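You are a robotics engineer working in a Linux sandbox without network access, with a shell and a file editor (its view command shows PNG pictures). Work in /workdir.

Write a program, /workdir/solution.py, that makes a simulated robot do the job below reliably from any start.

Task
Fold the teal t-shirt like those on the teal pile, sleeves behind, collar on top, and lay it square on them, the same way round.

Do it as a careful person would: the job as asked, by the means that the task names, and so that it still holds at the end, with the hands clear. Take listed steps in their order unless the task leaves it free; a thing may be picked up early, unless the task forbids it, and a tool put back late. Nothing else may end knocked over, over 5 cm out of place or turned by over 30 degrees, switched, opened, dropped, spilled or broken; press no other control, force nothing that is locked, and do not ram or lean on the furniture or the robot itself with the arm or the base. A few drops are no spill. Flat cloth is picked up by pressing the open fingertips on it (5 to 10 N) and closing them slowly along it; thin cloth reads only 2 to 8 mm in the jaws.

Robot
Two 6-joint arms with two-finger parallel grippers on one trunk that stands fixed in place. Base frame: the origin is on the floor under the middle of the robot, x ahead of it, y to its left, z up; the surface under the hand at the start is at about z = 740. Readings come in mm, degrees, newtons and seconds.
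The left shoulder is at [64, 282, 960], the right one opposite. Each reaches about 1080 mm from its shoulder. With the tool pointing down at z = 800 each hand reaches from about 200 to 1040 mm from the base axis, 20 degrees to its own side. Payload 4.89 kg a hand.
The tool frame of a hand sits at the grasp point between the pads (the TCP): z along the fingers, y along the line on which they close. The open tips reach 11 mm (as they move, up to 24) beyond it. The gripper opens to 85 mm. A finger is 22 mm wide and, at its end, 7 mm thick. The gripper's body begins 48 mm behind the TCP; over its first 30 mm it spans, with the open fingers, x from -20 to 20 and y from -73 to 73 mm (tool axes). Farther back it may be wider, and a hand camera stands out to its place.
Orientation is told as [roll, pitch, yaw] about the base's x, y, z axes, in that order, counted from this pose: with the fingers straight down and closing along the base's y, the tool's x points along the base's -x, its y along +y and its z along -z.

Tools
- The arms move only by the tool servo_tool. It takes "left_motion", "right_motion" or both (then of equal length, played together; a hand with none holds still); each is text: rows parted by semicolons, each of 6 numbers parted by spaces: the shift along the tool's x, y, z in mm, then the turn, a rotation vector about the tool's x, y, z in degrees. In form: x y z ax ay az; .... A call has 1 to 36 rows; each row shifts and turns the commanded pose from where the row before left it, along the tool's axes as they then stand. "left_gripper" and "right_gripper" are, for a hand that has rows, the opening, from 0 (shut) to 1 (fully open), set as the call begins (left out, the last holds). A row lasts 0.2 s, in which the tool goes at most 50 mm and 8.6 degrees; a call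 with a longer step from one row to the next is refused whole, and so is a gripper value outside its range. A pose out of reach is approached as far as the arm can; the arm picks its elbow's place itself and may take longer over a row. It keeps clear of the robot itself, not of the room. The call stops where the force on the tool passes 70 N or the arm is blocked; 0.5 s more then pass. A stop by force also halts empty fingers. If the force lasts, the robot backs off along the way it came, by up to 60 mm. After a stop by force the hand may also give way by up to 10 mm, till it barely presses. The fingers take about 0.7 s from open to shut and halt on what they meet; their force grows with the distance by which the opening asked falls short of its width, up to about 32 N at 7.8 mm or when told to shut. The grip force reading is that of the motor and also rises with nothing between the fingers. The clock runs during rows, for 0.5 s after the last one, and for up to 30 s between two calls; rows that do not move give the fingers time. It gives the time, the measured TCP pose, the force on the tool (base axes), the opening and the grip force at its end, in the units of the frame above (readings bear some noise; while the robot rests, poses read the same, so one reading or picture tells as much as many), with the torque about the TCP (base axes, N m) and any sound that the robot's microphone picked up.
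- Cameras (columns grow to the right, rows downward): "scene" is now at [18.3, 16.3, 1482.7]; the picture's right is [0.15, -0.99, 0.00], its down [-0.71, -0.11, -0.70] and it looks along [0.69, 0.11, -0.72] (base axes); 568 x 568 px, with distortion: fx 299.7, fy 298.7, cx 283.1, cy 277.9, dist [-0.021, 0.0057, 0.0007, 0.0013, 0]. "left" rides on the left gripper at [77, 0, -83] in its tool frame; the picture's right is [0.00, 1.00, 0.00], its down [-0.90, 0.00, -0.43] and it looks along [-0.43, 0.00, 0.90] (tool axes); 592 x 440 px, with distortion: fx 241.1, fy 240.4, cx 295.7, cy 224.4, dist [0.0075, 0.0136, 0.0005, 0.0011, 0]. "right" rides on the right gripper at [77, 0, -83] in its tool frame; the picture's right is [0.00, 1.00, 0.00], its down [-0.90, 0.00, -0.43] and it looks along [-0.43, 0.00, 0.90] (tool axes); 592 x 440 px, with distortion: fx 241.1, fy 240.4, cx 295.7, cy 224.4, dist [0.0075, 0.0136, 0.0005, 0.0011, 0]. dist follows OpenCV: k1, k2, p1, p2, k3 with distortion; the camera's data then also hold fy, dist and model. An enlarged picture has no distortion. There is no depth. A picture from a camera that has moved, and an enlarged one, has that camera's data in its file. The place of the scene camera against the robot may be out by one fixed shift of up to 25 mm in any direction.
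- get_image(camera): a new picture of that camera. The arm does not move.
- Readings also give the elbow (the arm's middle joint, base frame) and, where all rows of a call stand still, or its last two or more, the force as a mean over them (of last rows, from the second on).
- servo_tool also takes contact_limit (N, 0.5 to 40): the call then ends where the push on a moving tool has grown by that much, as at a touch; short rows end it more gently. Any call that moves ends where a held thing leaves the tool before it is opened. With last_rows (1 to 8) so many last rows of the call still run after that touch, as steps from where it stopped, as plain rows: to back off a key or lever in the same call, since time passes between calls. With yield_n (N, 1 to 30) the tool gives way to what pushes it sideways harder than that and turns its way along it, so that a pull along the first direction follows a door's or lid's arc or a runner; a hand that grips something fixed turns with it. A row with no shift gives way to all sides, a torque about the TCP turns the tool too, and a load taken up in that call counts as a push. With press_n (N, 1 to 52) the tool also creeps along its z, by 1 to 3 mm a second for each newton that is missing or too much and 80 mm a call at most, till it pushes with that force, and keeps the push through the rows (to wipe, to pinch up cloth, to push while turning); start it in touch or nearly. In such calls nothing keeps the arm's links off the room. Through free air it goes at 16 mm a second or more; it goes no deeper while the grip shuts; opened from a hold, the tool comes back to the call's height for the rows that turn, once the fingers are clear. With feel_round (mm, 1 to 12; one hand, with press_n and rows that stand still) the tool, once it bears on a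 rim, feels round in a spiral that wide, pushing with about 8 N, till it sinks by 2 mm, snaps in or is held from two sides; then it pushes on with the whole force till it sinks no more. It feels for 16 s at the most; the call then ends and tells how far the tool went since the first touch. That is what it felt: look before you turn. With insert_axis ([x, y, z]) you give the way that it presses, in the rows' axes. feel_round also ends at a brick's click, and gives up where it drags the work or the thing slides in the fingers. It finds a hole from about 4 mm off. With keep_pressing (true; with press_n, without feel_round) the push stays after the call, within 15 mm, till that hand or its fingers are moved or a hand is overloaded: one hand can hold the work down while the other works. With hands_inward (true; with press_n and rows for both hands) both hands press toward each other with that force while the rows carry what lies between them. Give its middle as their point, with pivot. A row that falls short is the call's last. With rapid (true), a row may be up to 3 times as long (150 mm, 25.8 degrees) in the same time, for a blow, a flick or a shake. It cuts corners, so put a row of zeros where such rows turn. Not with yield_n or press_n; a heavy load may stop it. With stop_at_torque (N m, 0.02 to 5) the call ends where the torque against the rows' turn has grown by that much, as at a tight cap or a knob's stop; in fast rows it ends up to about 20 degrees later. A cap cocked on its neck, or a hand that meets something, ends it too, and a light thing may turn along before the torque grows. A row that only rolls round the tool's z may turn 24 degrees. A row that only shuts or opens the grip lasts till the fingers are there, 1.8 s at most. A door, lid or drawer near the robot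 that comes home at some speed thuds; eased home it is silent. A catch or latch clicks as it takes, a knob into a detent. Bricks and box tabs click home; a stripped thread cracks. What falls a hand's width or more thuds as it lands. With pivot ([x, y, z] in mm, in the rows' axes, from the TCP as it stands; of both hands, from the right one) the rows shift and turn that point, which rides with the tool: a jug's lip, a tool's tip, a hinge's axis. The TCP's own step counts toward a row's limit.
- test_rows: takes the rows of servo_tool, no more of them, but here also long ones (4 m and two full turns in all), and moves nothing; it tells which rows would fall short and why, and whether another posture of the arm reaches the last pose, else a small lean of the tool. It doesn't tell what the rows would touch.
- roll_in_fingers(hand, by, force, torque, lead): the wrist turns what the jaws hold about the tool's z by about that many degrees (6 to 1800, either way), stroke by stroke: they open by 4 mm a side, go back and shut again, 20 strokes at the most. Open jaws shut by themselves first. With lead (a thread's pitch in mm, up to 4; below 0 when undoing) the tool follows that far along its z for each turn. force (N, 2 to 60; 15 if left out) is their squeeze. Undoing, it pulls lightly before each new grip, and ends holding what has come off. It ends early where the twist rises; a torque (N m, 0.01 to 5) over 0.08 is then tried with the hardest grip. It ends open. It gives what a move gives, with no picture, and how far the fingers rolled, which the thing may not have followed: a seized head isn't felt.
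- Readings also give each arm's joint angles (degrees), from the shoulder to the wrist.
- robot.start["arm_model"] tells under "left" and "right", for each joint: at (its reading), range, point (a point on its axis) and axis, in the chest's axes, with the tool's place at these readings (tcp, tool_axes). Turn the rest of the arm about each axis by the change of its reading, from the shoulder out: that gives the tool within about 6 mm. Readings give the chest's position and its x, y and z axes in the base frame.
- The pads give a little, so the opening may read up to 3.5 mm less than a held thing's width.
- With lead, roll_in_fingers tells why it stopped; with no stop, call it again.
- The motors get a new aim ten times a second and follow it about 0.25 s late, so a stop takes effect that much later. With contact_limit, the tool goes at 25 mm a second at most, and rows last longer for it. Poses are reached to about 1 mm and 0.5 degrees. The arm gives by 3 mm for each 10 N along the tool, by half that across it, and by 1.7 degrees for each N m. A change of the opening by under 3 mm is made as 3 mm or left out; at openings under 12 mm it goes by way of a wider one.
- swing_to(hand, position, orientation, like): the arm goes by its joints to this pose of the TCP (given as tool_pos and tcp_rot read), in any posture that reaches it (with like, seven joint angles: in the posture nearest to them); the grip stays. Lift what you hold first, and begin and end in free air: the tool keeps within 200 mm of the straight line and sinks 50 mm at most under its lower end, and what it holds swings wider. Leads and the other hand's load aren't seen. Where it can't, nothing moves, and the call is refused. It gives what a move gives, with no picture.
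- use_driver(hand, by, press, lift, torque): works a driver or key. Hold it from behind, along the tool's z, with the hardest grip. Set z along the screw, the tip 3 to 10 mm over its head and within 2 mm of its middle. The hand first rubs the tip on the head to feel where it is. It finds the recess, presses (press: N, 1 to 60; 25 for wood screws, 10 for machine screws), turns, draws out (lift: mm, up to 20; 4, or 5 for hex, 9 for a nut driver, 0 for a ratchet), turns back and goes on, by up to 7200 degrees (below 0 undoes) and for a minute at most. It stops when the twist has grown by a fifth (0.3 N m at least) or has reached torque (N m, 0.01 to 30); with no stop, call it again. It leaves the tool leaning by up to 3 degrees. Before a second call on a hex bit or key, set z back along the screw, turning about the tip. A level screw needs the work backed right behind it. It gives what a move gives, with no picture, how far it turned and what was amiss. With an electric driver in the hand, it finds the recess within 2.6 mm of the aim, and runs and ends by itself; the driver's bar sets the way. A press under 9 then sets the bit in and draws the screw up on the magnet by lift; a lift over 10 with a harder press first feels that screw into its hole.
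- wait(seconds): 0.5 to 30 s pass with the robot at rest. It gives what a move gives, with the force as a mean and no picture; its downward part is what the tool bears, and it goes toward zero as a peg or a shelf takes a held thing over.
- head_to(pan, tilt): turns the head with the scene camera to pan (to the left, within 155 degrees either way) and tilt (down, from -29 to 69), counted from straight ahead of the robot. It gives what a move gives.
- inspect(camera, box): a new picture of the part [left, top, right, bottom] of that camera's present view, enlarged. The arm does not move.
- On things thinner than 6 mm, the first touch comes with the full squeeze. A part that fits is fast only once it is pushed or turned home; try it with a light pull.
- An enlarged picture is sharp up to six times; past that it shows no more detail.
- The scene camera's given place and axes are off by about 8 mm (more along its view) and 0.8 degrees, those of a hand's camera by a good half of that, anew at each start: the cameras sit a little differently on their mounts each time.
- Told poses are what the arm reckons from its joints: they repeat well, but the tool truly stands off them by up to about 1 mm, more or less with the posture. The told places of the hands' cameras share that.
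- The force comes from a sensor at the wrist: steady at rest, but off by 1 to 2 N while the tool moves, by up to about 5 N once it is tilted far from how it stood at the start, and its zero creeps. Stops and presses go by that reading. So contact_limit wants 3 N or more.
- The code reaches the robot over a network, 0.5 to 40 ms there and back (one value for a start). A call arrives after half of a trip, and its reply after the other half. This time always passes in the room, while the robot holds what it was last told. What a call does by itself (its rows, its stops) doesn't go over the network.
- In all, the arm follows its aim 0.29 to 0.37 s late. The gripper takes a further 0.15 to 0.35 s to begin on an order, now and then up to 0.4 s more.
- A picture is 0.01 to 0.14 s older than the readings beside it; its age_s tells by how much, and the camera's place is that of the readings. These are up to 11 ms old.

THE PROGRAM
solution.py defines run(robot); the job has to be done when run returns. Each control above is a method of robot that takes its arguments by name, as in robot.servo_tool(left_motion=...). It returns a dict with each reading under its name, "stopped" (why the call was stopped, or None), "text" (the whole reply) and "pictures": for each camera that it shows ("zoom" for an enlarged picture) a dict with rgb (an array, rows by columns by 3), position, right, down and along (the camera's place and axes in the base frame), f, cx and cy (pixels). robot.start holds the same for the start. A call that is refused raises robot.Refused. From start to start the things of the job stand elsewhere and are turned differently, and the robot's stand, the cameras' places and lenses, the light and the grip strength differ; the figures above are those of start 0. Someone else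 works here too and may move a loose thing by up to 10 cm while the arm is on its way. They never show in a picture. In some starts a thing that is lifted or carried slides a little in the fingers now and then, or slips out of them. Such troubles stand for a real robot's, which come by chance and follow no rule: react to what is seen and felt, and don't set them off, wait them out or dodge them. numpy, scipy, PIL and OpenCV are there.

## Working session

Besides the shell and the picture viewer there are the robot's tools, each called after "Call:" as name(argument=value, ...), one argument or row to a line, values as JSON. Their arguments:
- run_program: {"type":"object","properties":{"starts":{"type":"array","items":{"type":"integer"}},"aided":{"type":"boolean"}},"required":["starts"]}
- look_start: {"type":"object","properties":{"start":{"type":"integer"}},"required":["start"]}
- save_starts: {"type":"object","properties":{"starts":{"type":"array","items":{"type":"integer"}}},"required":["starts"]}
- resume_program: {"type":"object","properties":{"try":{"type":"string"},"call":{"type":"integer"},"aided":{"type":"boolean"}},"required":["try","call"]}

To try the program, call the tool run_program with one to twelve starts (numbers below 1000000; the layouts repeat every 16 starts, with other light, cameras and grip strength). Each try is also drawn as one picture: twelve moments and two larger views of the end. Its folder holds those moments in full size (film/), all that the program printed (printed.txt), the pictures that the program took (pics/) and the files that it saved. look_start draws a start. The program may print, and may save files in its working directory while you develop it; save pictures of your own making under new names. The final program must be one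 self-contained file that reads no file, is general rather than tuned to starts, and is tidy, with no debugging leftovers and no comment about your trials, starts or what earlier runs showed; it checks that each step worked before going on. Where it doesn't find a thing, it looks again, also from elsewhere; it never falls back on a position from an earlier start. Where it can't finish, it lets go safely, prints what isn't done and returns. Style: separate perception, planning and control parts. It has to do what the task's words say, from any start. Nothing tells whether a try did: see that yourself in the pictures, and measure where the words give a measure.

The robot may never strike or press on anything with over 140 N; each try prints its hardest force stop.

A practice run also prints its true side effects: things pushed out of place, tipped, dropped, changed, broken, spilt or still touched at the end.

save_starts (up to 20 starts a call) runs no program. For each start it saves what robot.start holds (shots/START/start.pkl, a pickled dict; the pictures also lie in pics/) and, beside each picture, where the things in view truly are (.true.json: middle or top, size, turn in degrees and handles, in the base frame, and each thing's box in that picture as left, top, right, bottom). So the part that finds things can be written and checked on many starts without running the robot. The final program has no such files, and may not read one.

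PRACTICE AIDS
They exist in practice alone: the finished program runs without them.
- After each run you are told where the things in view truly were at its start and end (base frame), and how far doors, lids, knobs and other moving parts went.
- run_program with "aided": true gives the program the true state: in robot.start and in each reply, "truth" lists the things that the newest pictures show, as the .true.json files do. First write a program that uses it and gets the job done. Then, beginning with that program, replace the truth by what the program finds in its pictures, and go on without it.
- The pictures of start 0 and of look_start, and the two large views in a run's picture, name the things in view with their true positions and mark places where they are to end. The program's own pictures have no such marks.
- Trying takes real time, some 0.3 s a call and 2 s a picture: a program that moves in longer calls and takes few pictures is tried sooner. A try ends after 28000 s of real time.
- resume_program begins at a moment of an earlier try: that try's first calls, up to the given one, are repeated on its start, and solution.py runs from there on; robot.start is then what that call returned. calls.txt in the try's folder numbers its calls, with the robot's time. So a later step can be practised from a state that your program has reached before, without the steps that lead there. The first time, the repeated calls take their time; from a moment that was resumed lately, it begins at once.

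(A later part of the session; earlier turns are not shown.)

View /tmp/m0.png

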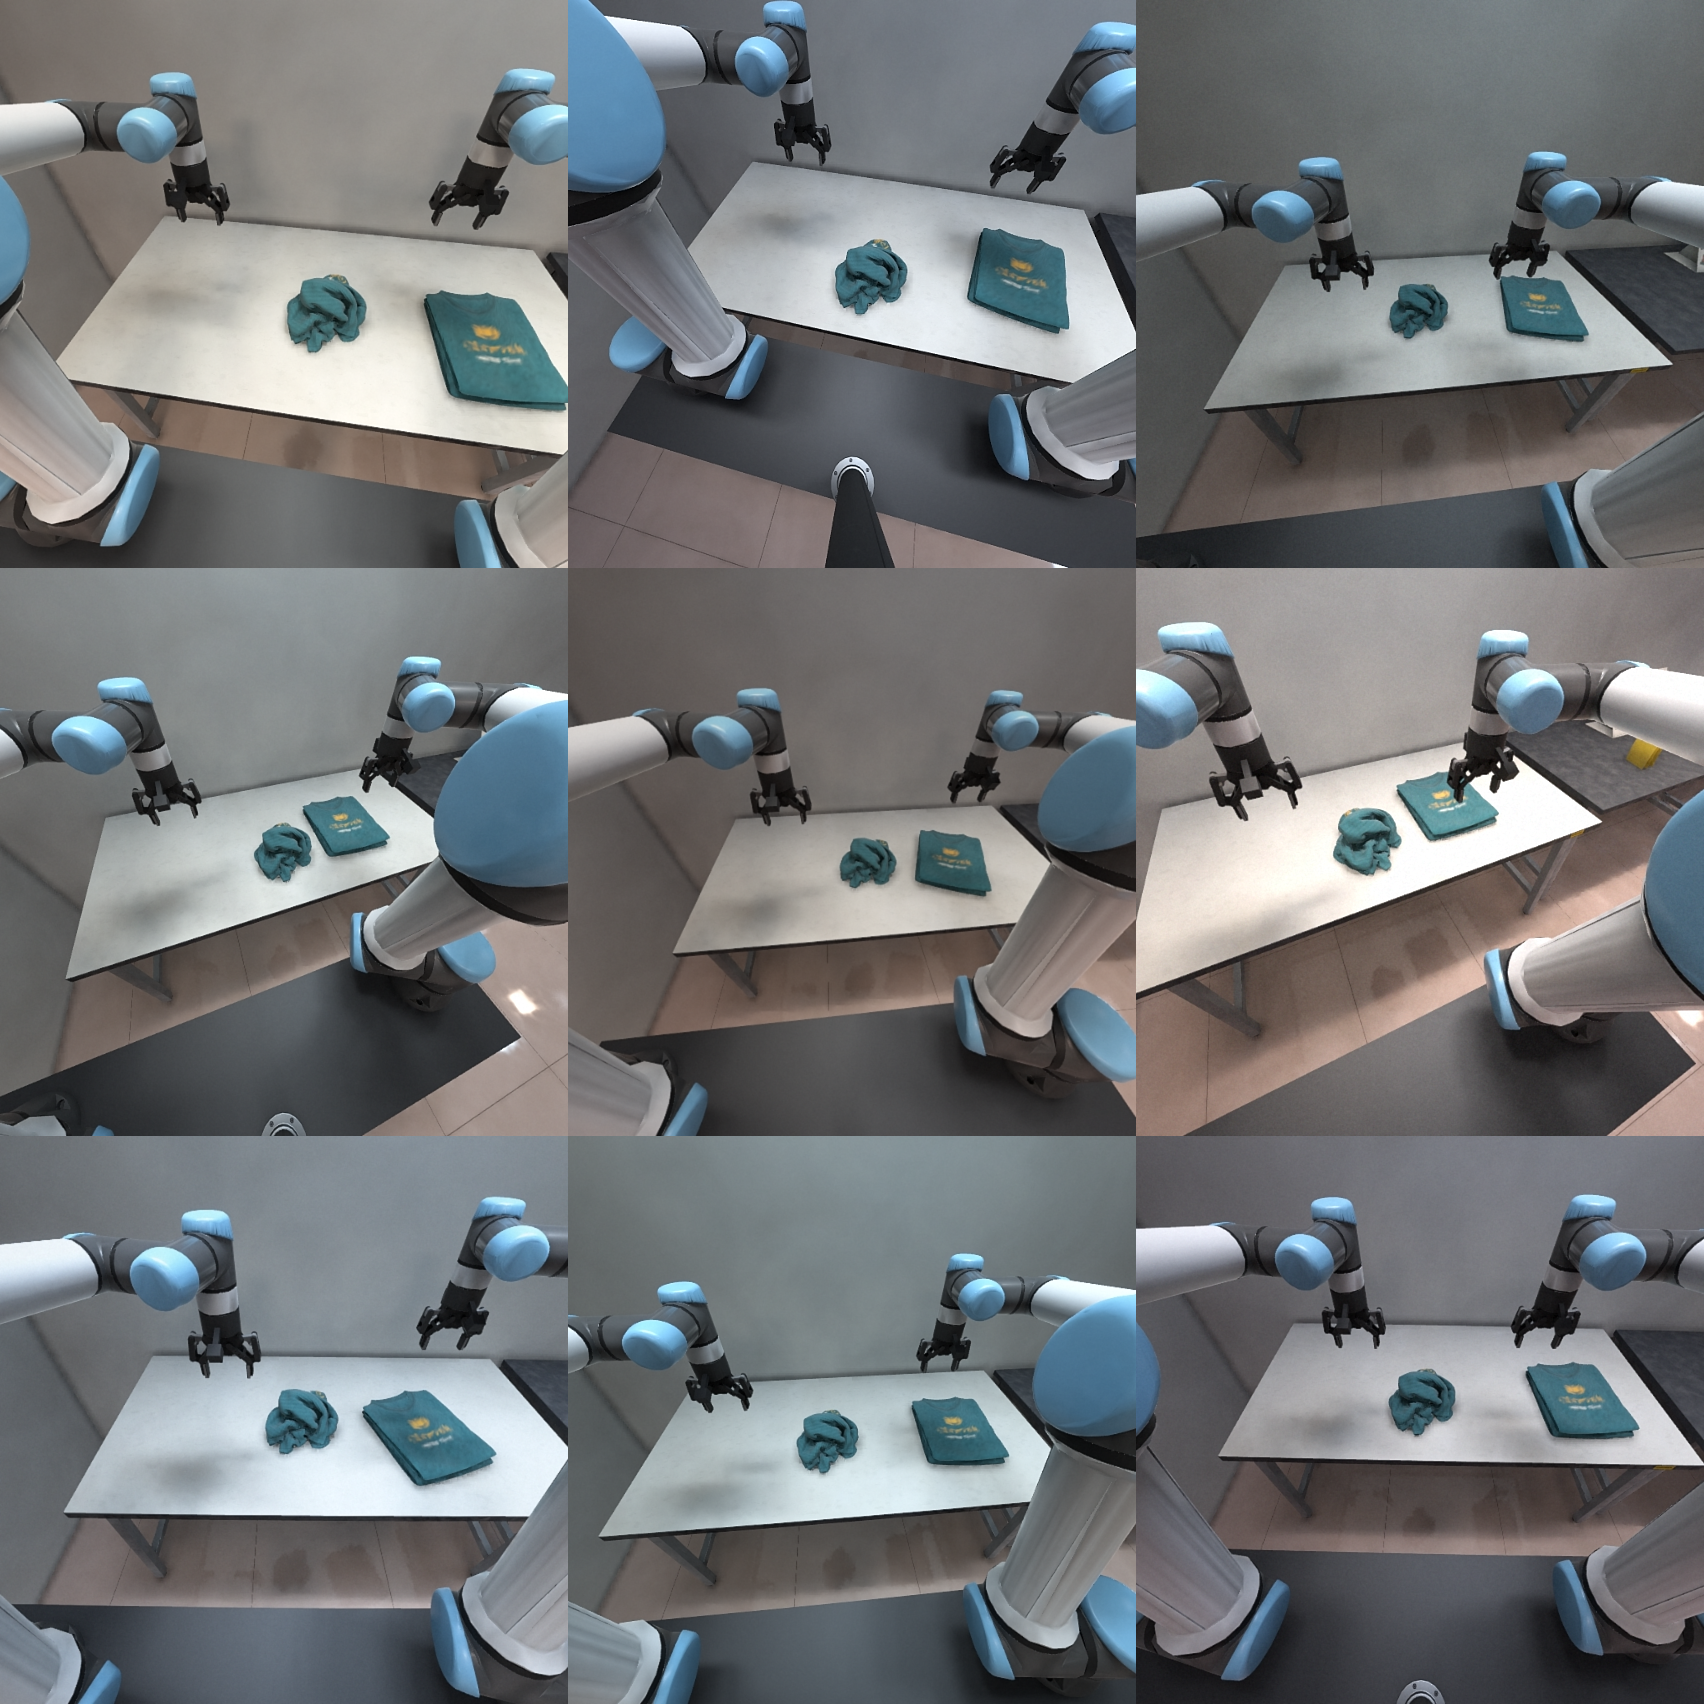

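View /tmp/m1.png

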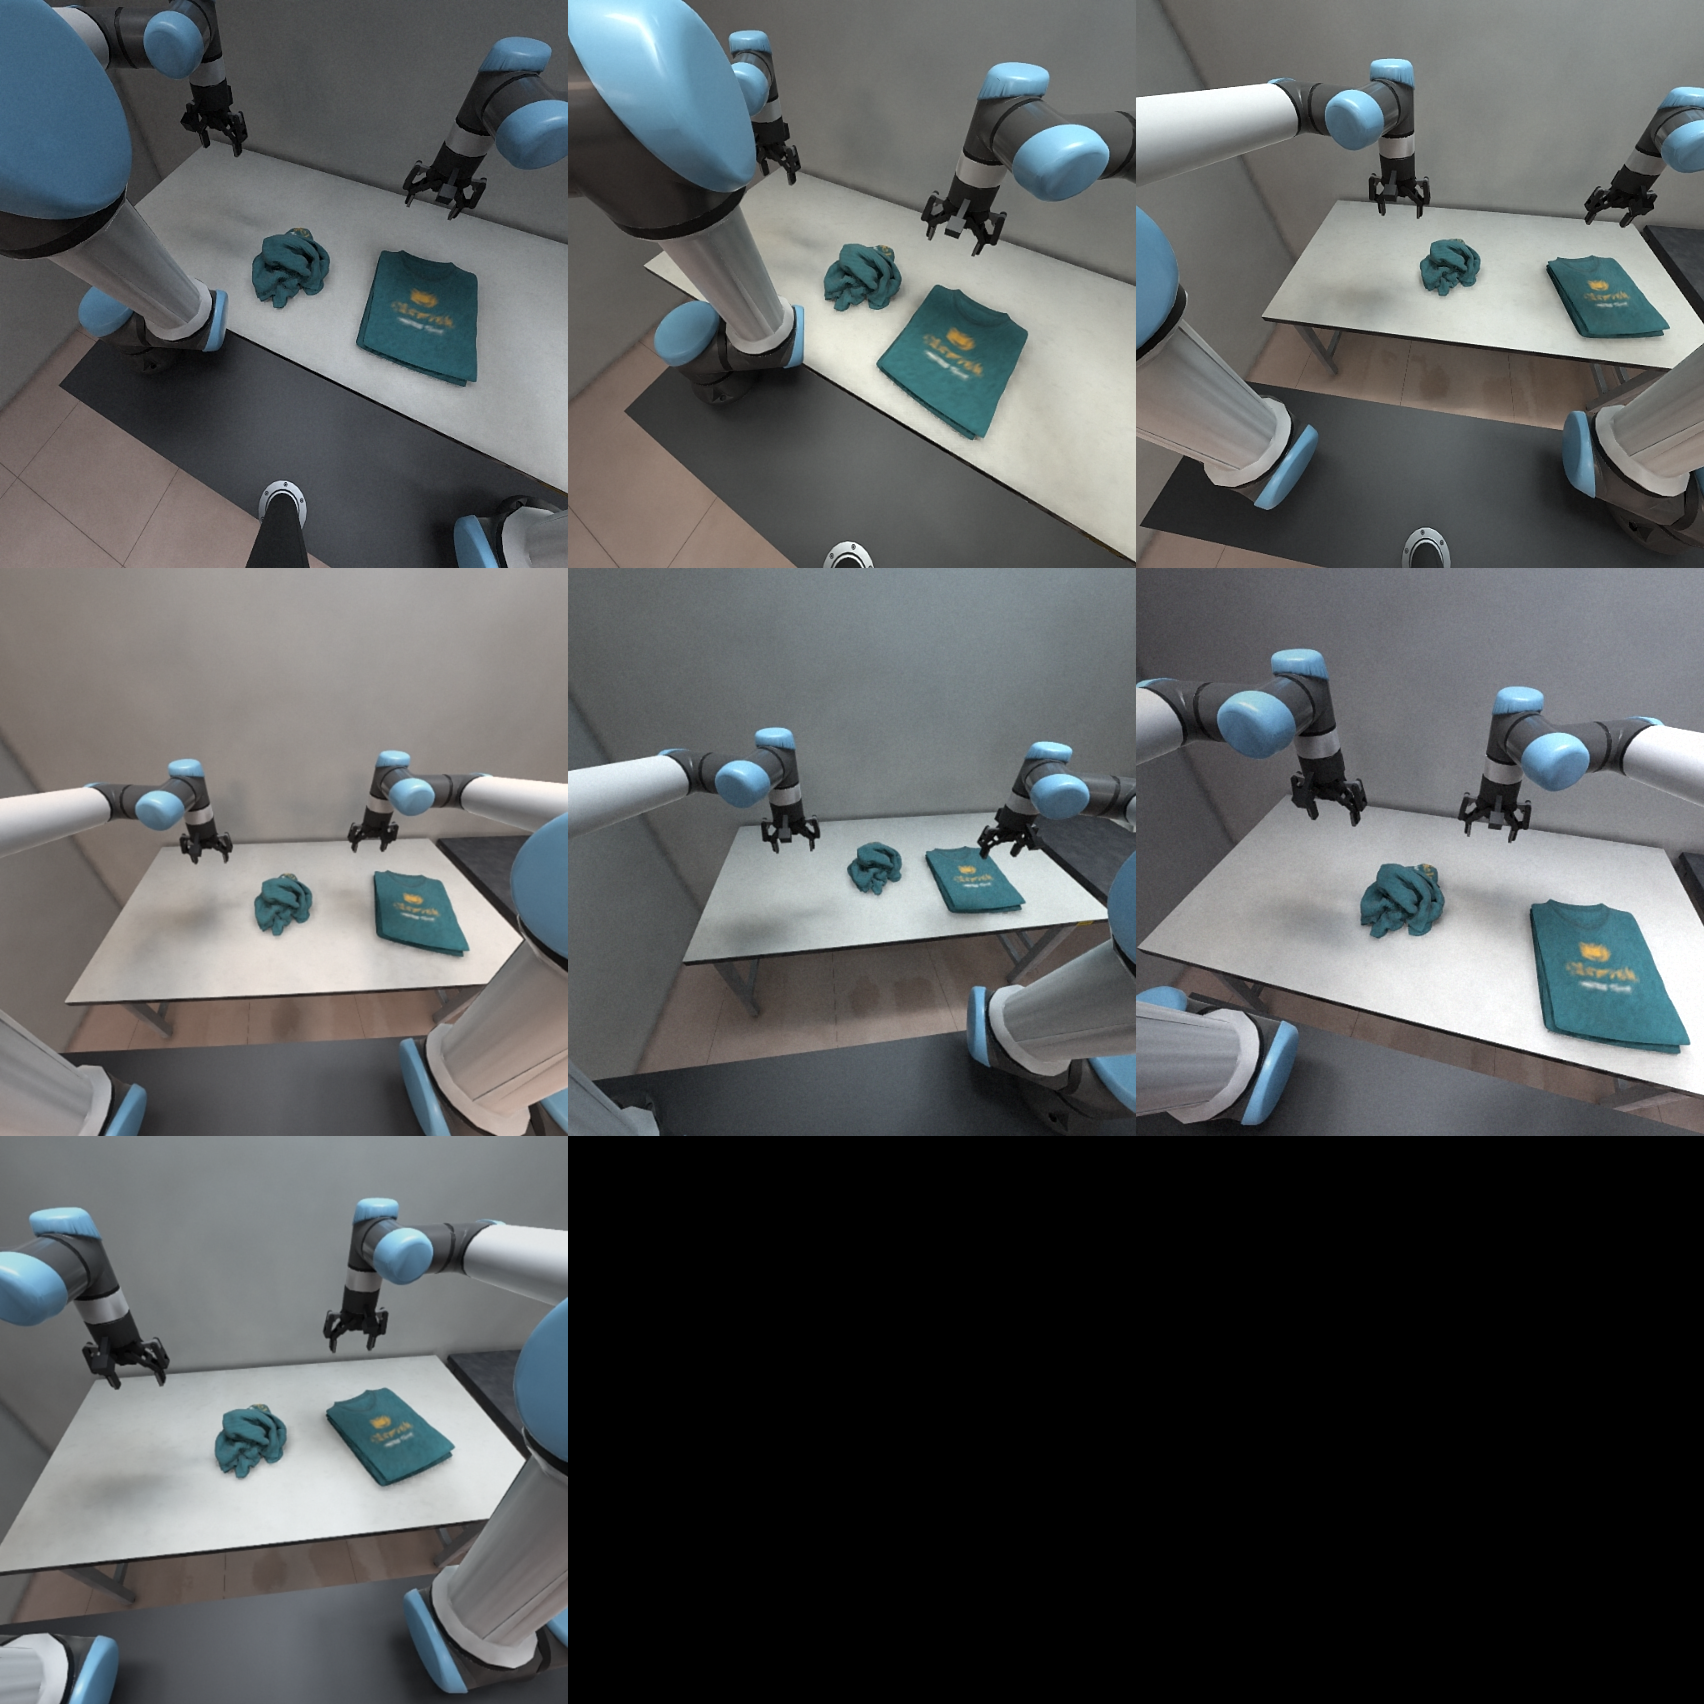

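```bash
mkdir -p /workdir/dev; cd /workdir/dev; cat > geo.py <<'E'
import numpy as np, cv2, pickle
def project(p, P):
    P=np.asarray(P,float); d=P-np.asarray(p['position'])
    z=d@np.asarray(p['along']); x=d@np.asarray(p['right'])/z; y=d@np.asarray(p['down'])/z
    k=p.get('dist')
    if k is not None:
        k1,k2,p1,p2,k3=k; r2=x*x+y*y; g=1+k1*r2+k2*r2**2+k3*r2**3
        x,y=x*g+2*p1*x*y+p2*(r2+2*x*x), y*g+p1*(r2+2*y*y)+2*p2*x*y
    return np.stack([p['cx']+p['f']*x,p['cy']+p.get('fy',p['f'])*y],-1),z
def top(p,z=740,x0=100,x1=1300,y0=-1200,y1=1200,s=4):
    X,Y=np.meshgrid(np.arange(x1,x0,-s),np.arange(y1,y0,-s),indexing='ij')
    uv,d=project(p,np.stack([X,Y,np.full(X.shape,z)],-1))
    uv[d<10]=-1
    return cv2.remap(np.ascontiguousarray(p['rgb']),uv[...,0].astype('f4'),uv[...,1].astype('f4'),cv2.INTER_LINEAR)
E
python3 - <<'E'
from geo import *
ims=[]
for s in range(16):
    d=pickle.load(open(f'../shots/{s}/start.pkl','rb'))
    im=top(d['pictures']['scene'],s=5)
    for x in range(200,1300,200): cv2.line(im,(0,(1300-x)//5),(480,(1300-x)//5),(255,0,0),1)
    for y in range(-1000,1200,200): cv2.line(im,((1200-y)//5,0),((1200-y)//5,240),(255,0,0) if y else (255,255,0),1)
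    cv2.putText(im,str(s),(5,20),0,0.7,(255,255,0),2)
    ims.append(im)
    p=d['pictures']
    print(s,d['left_tool_pos'],d['right_tool_pos'],d['head pan, tilt'],p['scene']['position'],p['scene']['f'],p['scene']['rgb'].shape,p['left']['f'],p['left']['rgb'].shape, np.round(p['left']['position']-d['left_tool_pos']),d['chest position'])
cv2.imwrite('/tmp/a.png',np.vstack([np.hstack(ims[i:i+4]) for i in range(0,16,4)])[...,::-1])
E
```

```text
0 [599.4, 300.6, 1055.1] [655.0, -304.0, 1072.5] [8.9, 45.7] [  18.3   16.3 1482.7] 299.7 (568, 568, 3) 241.1 (440, 592, 3) [-76.   0.  82.] [0.0, -0.2, 959.9]
1 [611.0, 288.9, 1037.7] [622.2, -270.6, 1035.7] [12.7, 57.4] [5.0000e-01 1.9600e+01 1.4628e+03] 244.4 (568, 568, 3) 241.1 (440, 592, 3) [-78.  -0.  82.] [0.0, 0.2, 960.0]
2 [547.4, 121.3, 1078.3] [554.6, -324.3, 1079.8] [-5.6, 37.6] [  28.1  -11.2 1498.3] 250.8 (568, 568, 3) 241.1 (440, 592, 3) [-74.   0.  79.] [-0.2, -0.1, 960.1]
3 [556.2, 66.7, 1078.0] [491.7, -506.1, 1092.2] [-19.5, 46.4] [  12.6  -34.9 1481.4] 236.1 (568, 568, 3) 241.1 (440, 592, 3) [-77.   1.  82.] [0.0, -0.0, 959.9]
4 [548.1, 117.3, 1116.8] [649.6, -454.7, 1093.0] [-6.3, 41.5] [  23.8  -12.2 1490.6] 231.3 (568, 568, 3) 241.1 (440, 592, 3) [-78.   0.  82.] [0.2, -0.1, 959.9]
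5 [560.0, 28.7, 1088.8] [462.9, -397.9, 1067.6] [-24.2, 46.1] [   9.8  -43.1 1482. ] 298.0 (568, 568, 3) 241.1 (440, 592, 3) [-76.   1.  82.] [0.1, 0.2, 960.0]
6 [546.4, 123.2, 1079.0] [660.5, -391.2, 1087.4] [0.2, 43.7] [2.2000e+01 4.0000e-01 1.4863e+03] 298.5 (568, 568, 3) 241.1 (440, 592, 3) [-79.  -0.  82.] [0.2, -0.1, 960.0]
7 [559.7, 261.1, 1048.9] [669.3, -340.4, 1066.4] [-4.3, 41.9] [  23.8   -8.3 1489.9] 260.6 (568, 568, 3) 241.1 (440, 592, 3) [-76.   0.  83.] [0.1, -0.1, 959.9]
8 [599.1, 172.2, 1044.5] [598.2, -282.8, 1055.7] [1.6, 49.5] [  14.4    2.8 1475.8] 272.7 (568, 568, 3) 241.1 (440, 592, 3) [-77.   1.  83.] [-0.1, 0.1, 960.1]
9 [499.3, 455.4, 1056.4] [558.1, -54.4, 1014.2] [26.7, 57.4] [  -6.7   39.9 1462.7] 280.2 (568, 568, 3) 241.1 (440, 592, 3) [-76.  -0.  82.] [-0.0, -0.1, 960.0]
10 [496.8, 561.1, 1042.2] [468.1, 76.5, 1054.9] [29.8, 51.2] [-8.0000e-01  4.8900e+01  1.4729e+03] 282.1 (568, 568, 3) 241.1 (440, 592, 3) [-76.   1.  82.] [0.0, 0.0, 960.1]
11 [540.9, 147.7, 1101.7] [640.2, -408.5, 1058.9] [7.3, 48.4] [  15.2   13.  1477.8] 249.6 (568, 568, 3) 241.1 (440, 592, 3) [-78.   0.  82.] [-0.0, 0.1, 959.9]
12 [565.0, 196.2, 1034.3] [595.3, -309.2, 1034.3] [-2.0, 38.0] [  28.1   -4.  1497.4] 224.7 (568, 568, 3) 241.1 (440, 592, 3) [-76.  -1.  82.] [-0.0, 0.0, 959.9]
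13 [551.0, 96.3, 1069.3] [497.6, -474.5, 1043.3] [-6.6, 38.4] [  27.1  -13.1 1496.6] 246.0 (568, 568, 3) 241.1 (440, 592, 3) [-78.   0.  82.] [0.1, 0.0, 960.1]
14 [474.5, 298.7, 1091.5] [559.4, -27.0, 1037.5] [12.5, 43.1] [  20.2   23.4 1487.6] 303.4 (568, 568, 3) 241.1 (440, 592, 3) [-77.  -1.  82.] [-0.1, 0.1, 959.9]
15 [510.1, 233.0, 1105.0] [613.2, -255.3, 1086.6] [-5.5, 45.1] [  19.8  -10.2 1483.7] 283.2 (568, 568, 3) 241.1 (440, 592, 3) [-76.  -1.  83.] [-0.0, 0.0, 959.9]
```

View /tmp/a.png

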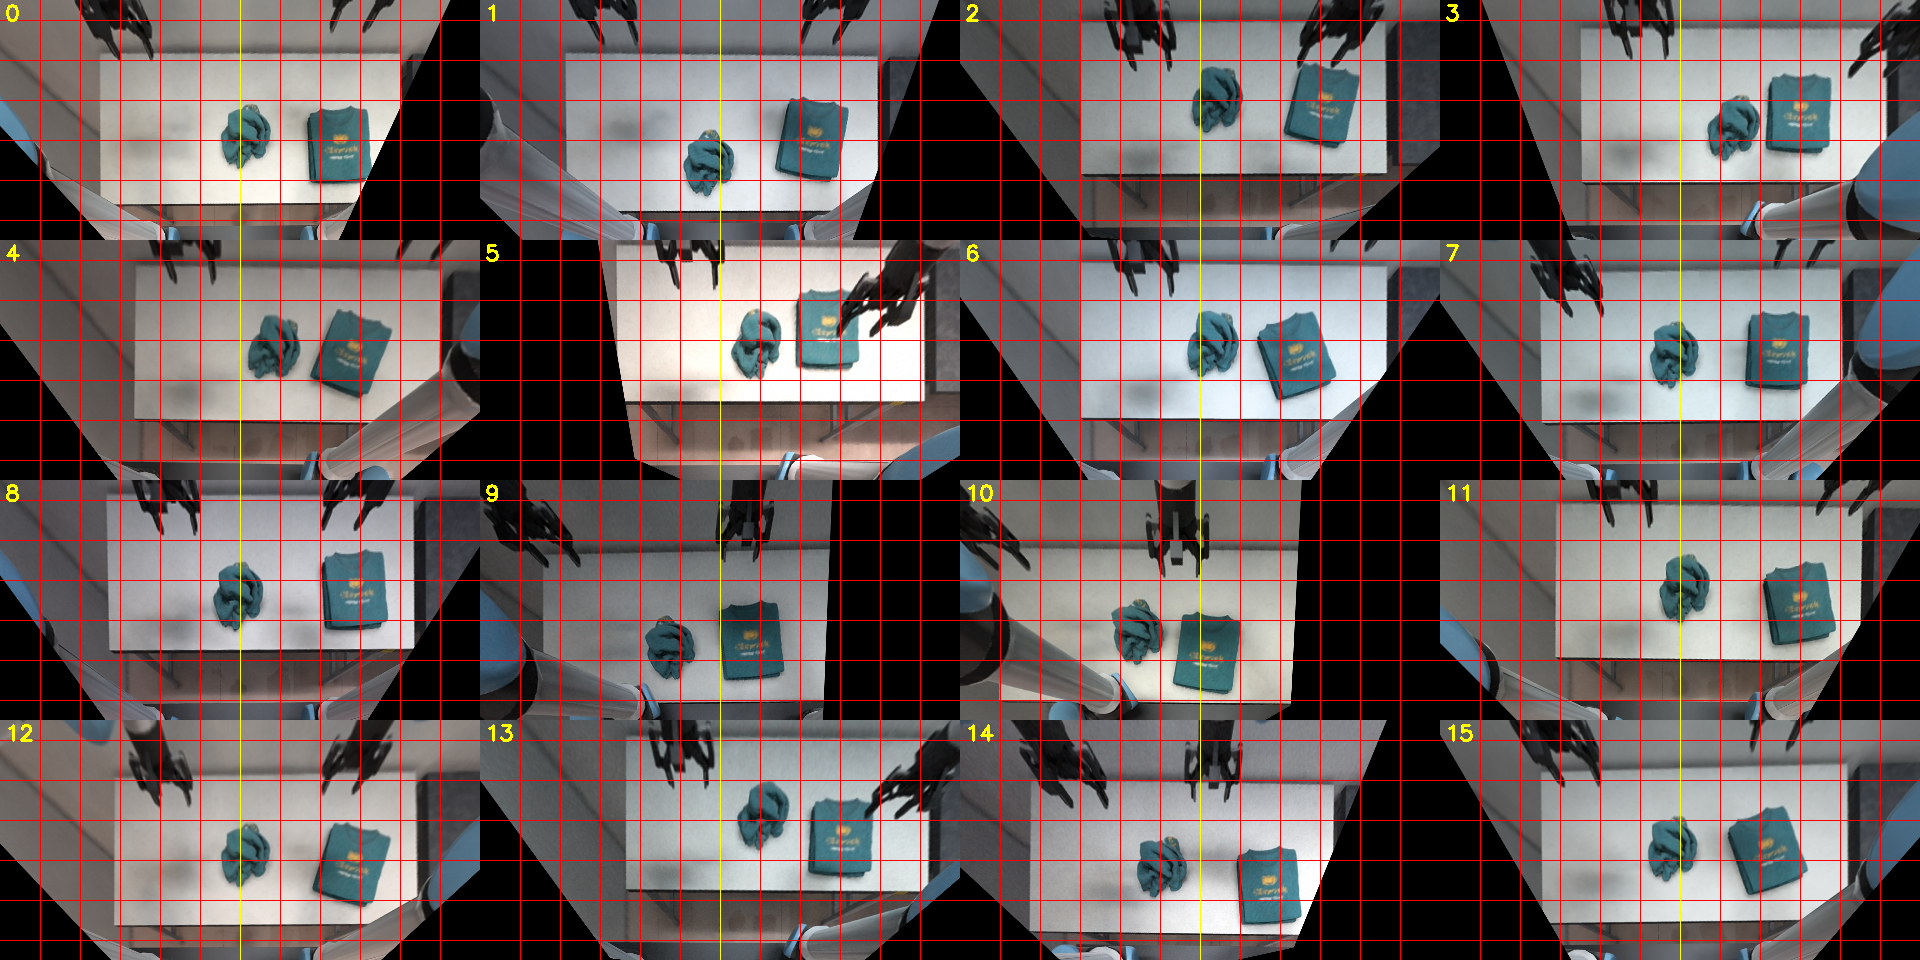

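```bash
cd /workdir; cat > solution.py <<'E'
import time, os, sys
import numpy as np
from scipy.spatial.transform import Rotation as Rot
R0=np.diag([-1.,1,-1])
def ori(rpy): return Rot.from_euler('xyz',rpy,degrees=True).as_matrix()@R0
def rows(p,R,way):
    out=[]
    for q,S in way:
        out.append(list(R.T@(q-p))+list(Rot.from_matrix(R.T@S).as_rotvec(degrees=True)));p,R=q,S
    return ';'.join(' '.join('%.3f'%v for v in r) for r in out)
def run(robot):
    print(os.getcwd(), os.listdir('.'), os.path.exists('/workdir/dev/geo.py'), os.cpu_count())
    print([a for a in dir(robot) if not a.startswith('_')])
    st={'r':robot.start}
    def call(name,**k):
        t=time.time(); r=getattr(robot,name)(**k)
        print(name,'real %.1f'%(time.time()-t),'clock',r.get('clock'),'pics',{c:p['rgb'].shape for c,p in r.get('pictures',{}).items()},r.get('stopped'))
        if 'left_tool_pos' in r: st['r']=r
        return r
    def move(h,q,rpy=(0,0,0),step=45,hold=0,**k):
        r=st['r'];p=np.array(r[h+'_tool_pos']);R=ori(r[h+'_tcp_rot']);q=np.array(q,float);S=ori(rpy)
        rv=Rot.from_matrix(S@R.T).as_rotvec()
        n=int(max(1,np.ceil(np.linalg.norm(q-p)/step),np.ceil(np.degrees(np.linalg.norm(rv))/8)))
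        way=[(p+(q-p)*i/n,Rot.from_rotvec(rv*i/n).as_matrix()@R) for i in range(1,n+1)]+[(q,S)]*hold
        r=call('servo_tool',**{h+'_motion':rows(p,R,way)},**k)
        print('   ',r[h+'_tool_pos'],r[h+'_tcp_rot'],r[h+'_contact_force'],r[h+'_gripper_width'],r[h+'_finger_force'])
        return r
    sh=[t for t in robot.start['truth']['things'] if t['name']=='teal t-shirt'][0] if isinstance(robot.start['truth'],dict) else [t for t in robot.start['truth'] if t['name']=='teal t-shirt'][0]
    print(sh)
    b=sh['box']
    r=call('inspect',camera='scene',box=[b[0]-8,b[1]-8,b[2]+8,b[3]+8]); print(r['text']); print({k:v for k,v in r['pictures']['zoom'].items() if k!='rgb'})
    r=move('left',[550,300,790]); print(r['text'])
    r=move('left',[550,300,730],contact_limit=5); print(r['text'])
    r=move('left',[550,300,1000])
    n=np.array(sh['neck'])
    r=move('left',[n[0]+20,n[1],960])
    call('get_image',camera='left')
    r=move('left',[n[0]-10,n[1],790],left_gripper=0.6)
    r=move('left',[n[0]-10,n[1],740],contact_limit=6)
    r=call('servo_tool',left_motion=';'.join(['0 0 0 0 0 0']*6),left_gripper=0,press_n=7); print(r['text'])
    r=move('left',[500,100,1400],step=30)
    call('head_to',pan=10,tilt=30)
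    call('get_image',camera='scene')
    r=call('wait',seconds=2); print(r['text']); print(r.get('truth'))
    call('get_image',camera='scene')
E
```

```text
(no output)
```

Call:
run_program(
  starts=[0],
  aided=true,
)

```text
start 0: the program crashed; ended at 0 s after 0 calls; force stops 0; side effects: none; picture: runs/002_start0/film.png
truly, at the start (base frame, mm): teal t-shirt middle [597.0, -36.0, 781.0], its own corners (two of the hem, then the upper outer ends) [[460.0, 6.0, 742.0], [596.0, -17.0, 741.0], [512.0, -114.0, 743.0], [526.0, 42.0, 741.0]], the middle of its top edge [737.0, -44.0, 749.0], 13% lying open; folded teal t-shirt middle [565.0, -487.0, 769.0], turned -86.0 degrees; folded teal t-shirt middle [568.0, -480.0, 749.0], turned -89.0 degrees
truly, at the end (base frame, mm): teal t-shirt middle [597.0, -36.0, 781.0], its own corners (two of the hem, then the upper outer ends) [[460.0, 6.0, 742.0], [596.0, -17.0, 741.0], [512.0, -114.0, 743.0], [526.0, 42.0, 741.0]], the middle of its top edge [737.0, -44.0, 749.0], 13% lying open; folded teal t-shirt middle [565.0, -487.0, 769.0], turned -86.0 degrees; folded teal t-shirt middle [568.0, -480.0, 749.0], turned -89.0 degrees
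/workdir/runs/002_start0 ['.link', 'solution.py', 'printed.txt', 'pics'] True 2
['Refused', 'start']
{'name': 'teal t-shirt', 'centre': [597.0, -36.0, 781.0], 'corners': [[584.0, -149.0, 769.0], [738.0, -37.0, 742.0], [600.0, 84.0, 747.0], [456.0, 4.0, 753.0]], 'top_z': 881.0, 'own_corners': [[460.0, 6.0, 742.0], [596.0, -17.0, 741.0], [512.0, -114.0, 743.0], [526.0, 42.0, 741.0]], 'lies_open': 0.13, 'neck': [737.0, -44.0, 749.0]}
Traceback (most recent call last):
  File "solution.py", line 30, in run
    b=sh['box']
      ~~^^^^^^^
KeyError: 'box'
```

```bash
cd /workdir; sed -i "s/b=sh\['box'\]/b=[286,275,367,352]/" solution.py
```

```text
(no output)
```

Call:
run_program(
  starts=[0],
  aided=true,
)

```text
start 0: the program ran to its end; ended at 29 s after 14 calls; force stops 0; side effects: none; picture: runs/003_start0/film.png
truly, at the start (base frame, mm): teal t-shirt middle [597.0, -36.0, 781.0], its own corners (two of the hem, then the upper outer ends) [[460.0, 6.0, 742.0], [596.0, -17.0, 741.0], [512.0, -114.0, 743.0], [526.0, 42.0, 741.0]], the middle of its top edge [737.0, -44.0, 749.0], 13% lying open; folded teal t-shirt middle [565.0, -487.0, 769.0], turned -86.0 degrees; folded teal t-shirt middle [568.0, -480.0, 749.0], turned -89.0 degrees
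truly, at the end (base frame, mm): teal t-shirt middle [531.0, 43.0, 766.0], its own corners (two of the hem, then the upper outer ends) [[451.0, 11.0, 742.0], [613.0, -19.0, 741.0], [621.0, 68.0, 757.0], [653.0, 69.0, 753.0]], the middle of its top edge [417.0, 191.0, 760.0], 21% lying open; folded teal t-shirt middle [565.0, -487.0, 769.0], turned -86.0 degrees; folded teal t-shirt middle [568.0, -480.0, 749.0], turned -89.0 degrees
: 8.0
left_joint angles: [25.3, 56.8, 0.0, 61.3, 118.2, 89.8, 25.4]
left_elbow: [379.1, 261.9, 1193.1]
right_tool_pos: [654.8, -304.0, 1072.6]
right_tcp_rot: [0.0, 0.0, 0.0]
right_contact_force: [-0.6, 0.2, 1.1]
right_mean force: [-0.58, 0.09, 0.99]
right_wrist_torque: [-0.05, -0.09, 0.01]
right_gripper_width: 85.1
right_finger_force: 0.2
right_joint angles: [-1.7, 14.1, 0.0, 84.4, 98.5, 90.0, -1.7]
right_elbow: [163.9, -416.2, 1372.0]
left joints allow a turn about the tool's z of: [200.0, -150.0]
chest position: [-0.1, -0.2, 959.9]
chest axes: [[1.0, 0.0, 0.0002], [0.0, 1.0, 0.0], [-0.0002, 0.0, 1.0]]
head pan, tilt: [8.9, 45.7]
servo_tool real 54.3 clock 25.4 pics {} stopped in row 20 (left hand): the held thing left the tool; the commanded pose is now the measured one
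    [537.0, 75.3, 1295.3] [0.1, 0.0, 0.0] [0.0, 0.2, -1.0] 0.0 25.5
head_to real 7.1 clock 26.6 pics {} None
get_image real 2.0 clock None pics {'scene': (568, 568, 3)} None
wait real 4.7 clock 29.1 pics {} None
clock: 29.1
left_tool_pos: [536.8, 75.3, 1295.7]
left_tcp_rot: [0.1, 0.1, 0.0]
left_contact_force: [0.2, 0.1, -0.6]
left_mean force: [0.26, 0.02, -0.6]
left_wrist_torque: [-0.03, 0.02, 0.0]
left_gripper_width: 0.0
left_finger_force: 26.1
left_joint angles: [22.7, 16.5, 0.0, 47.7, 64.1, 90.1, 22.8]
left_elbow: [169.0, 367.0, 1367.0]
right_tool_pos: [654.9, -304.0, 1072.5]
right_tcp_rot: [0.0, 0.0, 0.0]
right_contact_force: [-0.2, -0.3, 0.7]
right_mean force: [-0.26, -0.11, 0.64]
right_wrist_torque: [0.03, -0.04, 0.0]
right_gripper_width: 85.1
right_finger_force: 0.0
right_joint angles: [-1.7, 14.1, 0.0, 84.4, 98.5, 90.0, -1.7]
right_elbow: [163.9, -416.2, 1372.0]
chest position: [0.0, -0.2, 959.9]
chest axes: [[1.0, 0.0, 0.0], [0.0, 1.0, 0.0], [0.0, 0.0, 1.0]]
head pan, tilt: [10.0, 30.1]
[{'name': 'teal t-shirt', 'centre': [531.0, 43.0, 766.0], 'corners': [[548.0, -143.0, 755.0], [634.0, -50.0, 751.0], [567.0, 199.0, 753.0], [400.0, 212.0, 750.0]], 'top_z': 829.0, 'own_corners': [[451.0, 11.0, 742.0], [613.0, -19.0, 741.0], [621.0, 68.0, 757.0], [653.0, 69.0, 753.0]], 'lies_open': 0.21, 'neck': [417.0, 191.0, 760.0]}, {'name': 'folded teal t-shirt', 'centre': [565.0, -487.0, 769.0], 'size': [286.0, 372.0, 20.0], 'yaw': -86.0, 'tilt': 0, 'foot_top_z': [760.0, 779.0]}, {'name': 'folded teal t-shirt', 'centre': [568.0, -480.0, 749.0], 'size': [286.0, 372.0, 20.0], 'yaw': -89.0, 'tilt': 0, 'foot_top_z': [736.0, 762.0]}]
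get_image real 1.6 clock None pics {'scene': (568, 568, 3)} None
```

```bash
cd /workdir; ls -R runs | tail -40
```

```text
000_scene.json
000_scene.png

runs/003_start0:
calls.txt
film
film.png
pics
printed.txt
solution.py

runs/003_start0/film:
00_0s.png
01_6s.png
02_6s.png
03_12s.png
04_21s.png
05_21s.png
06_27s.png
07_27s.png
08_27s.png
09_29s.png
10_29s.png
11_29s.png

runs/003_start0/pics:
000_left.json
000_left.png
000_right.json
000_right.png
000_scene.json
000_scene.png
001_zoom.json
001_zoom.png
007_left.json
007_left.png
016_scene.json
016_scene.png
018_scene.json
018_scene.png
```

```bash
cd /workdir/runs/003_start0; grep -v -E '^(left_|right_|chest|head pan|clock)' printed.txt | cut -c1-300 | head -50; cut -c1-150 calls.txt; python3 -c "
from PIL import Image
import glob
for f in glob.glob('pics/*.png')+['film.png','film/00_0s.png']: print(f, Image.open(f).size)"
```

```text
/workdir/runs/003_start0 ['.link', 'solution.py', 'printed.txt', 'pics'] True 2
['Refused', 'start']
{'name': 'teal t-shirt', 'centre': [597.0, -36.0, 781.0], 'corners': [[584.0, -149.0, 769.0], [738.0, -37.0, 742.0], [600.0, 84.0, 747.0], [456.0, 4.0, 753.0]], 'top_z': 881.0, 'own_corners': [[460.0, 6.0, 742.0], [596.0, -17.0, 741.0], [512.0, -114.0, 743.0], [526.0, 42.0, 741.0]], 'lies_open': 0.1
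inspect real 1.4 clock None pics {'zoom': (568, 568, 3)} None
5.85 times; it has an f, cx and cy of its own
{'position': array([  18.3,   16.2, 1482.7]), 'right': array([ 0.1543, -0.988 ,  0.    ]), 'down': array([-0.7069, -0.1104, -0.6987]), 'along': array([ 0.6903,  0.1078, -0.7155]), 'f': 1751.9, 'cx': 29.8, 'cy': 74.7, 'age_s': 0.123}
servo_tool real 1.4 clock 1.9 pics {} None
    [550.5, 300.2, 790.6] [0.0, 0.0, -0.1] [0.1, -0.1, 0.0] 85.1 0.1
left joints allow a turn about the tool's z of: [170.0, -170.0]
servo_tool real 2.8 clock 4.5 pics {} stopped in row 2 (left hand): the force on the tool changed by as much as was asked; the commanded pose now lies on the row's line, as far along as the tool got
    [549.9, 300.0, 750.9] [0.0, 0.0, 0.0] [0.5, -0.3, 0.7] 85.1 0.3
left joints allow a turn about the tool's z of: [170.0, -170.0]
stopped in row 2 (left hand): the force on the tool changed by as much as was asked; the commanded pose now lies on the row's line, as far along as the tool got
servo_tool real 1.6 clock 6.3 pics {} None
    [549.7, 299.8, 999.8] [0.0, -0.1, 0.0] [0.2, -0.3, -0.6] 85.1 0.0
servo_tool real 3.8 clock 9.7 pics {} None
    [757.4, -43.3, 960.2] [0.0, 0.0, 0.0] [-0.1, 0.0, -0.1] 85.1 0.1
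get_image real 1.4 clock None pics {'left': (440, 592, 3)} None
servo_tool real 11.8 clock 12.1 pics {} None
    [726.4, -44.5, 790.0] [0.0, 0.0, 0.0] [0.5, -0.1, 0.1] 51.1 0.1
servo_tool real 18.6 clock 14.2 pics {} stopped in row 2 (left hand): the force on the tool changed by as much as was asked; the commanded pose now lies on the row's line, as far along as the tool got
    [727.2, -44.4, 763.4] [-0.2, 0.0, 0.0] [0.0, -0.4, 1.9] 51.4 1.2
servo_tool real 50.2 clock 20.9 pics {} None
left joints allow a turn about the tool's z of: [200.0, -150.0]
servo_tool real 54.3 clock 25.4 pics {} stopped in row 20 (left hand): the held thing left the tool; the commanded pose is now the measured one
    [537.0, 75.3, 1295.3] [0.1, 0.0, 0.0] [0.0, 0.2, -1.0] 0.0 25.5
head_to real 7.1 clock 26.6 pics {} None
get_image real 2.0 clock None pics {'scene': (568, 568, 3)} None
wait real 4.7 clock 29.1 pics {} None
[{'name': 'teal t-shirt', 'centre': [531.0, 43.0, 766.0], 'corners': [[548.0, -143.0, 755.0], [634.0, -50.0, 751.0], [567.0, 199.0, 753.0], [400.0, 212.0, 750.0]], 'top_z': 829.0, 'own_corners': [[451.0, 11.0, 742.0], [613.0, -19.0, 741.0], [621.0, 68.0, 757.0], [653.0, 69.0, 753.0]], 'lies_open': 0
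get_image real 1.6 clock None pics {'scene': (568, 568, 3)} None
1 0.1 s inspect
2 1.9 s servo_tool
3 4.5 s servo_tool
4 6.3 s servo_tool
5 9.7 s servo_tool
6 9.7 s get_image
7 12.1 s servo_tool
8 14.2 s servo_tool
9 20.9 s servo_tool
10 25.4 s servo_tool
11 26.6 s head_to
12 26.6 s get_image
13 29.1 s wait
14 29.1 s get_image
pics/000_scene.png (568, 568)
pics/000_left.png (592, 440)
pics/016_scene.png (568, 568)
pics/000_right.png (592, 440)
pics/001_zoom.png (568, 568)
pics/007_left.png (592, 440)
pics/018_scene.png (568, 568)
film.png (1280, 1000)
film/00_0s.png (640, 400)
```

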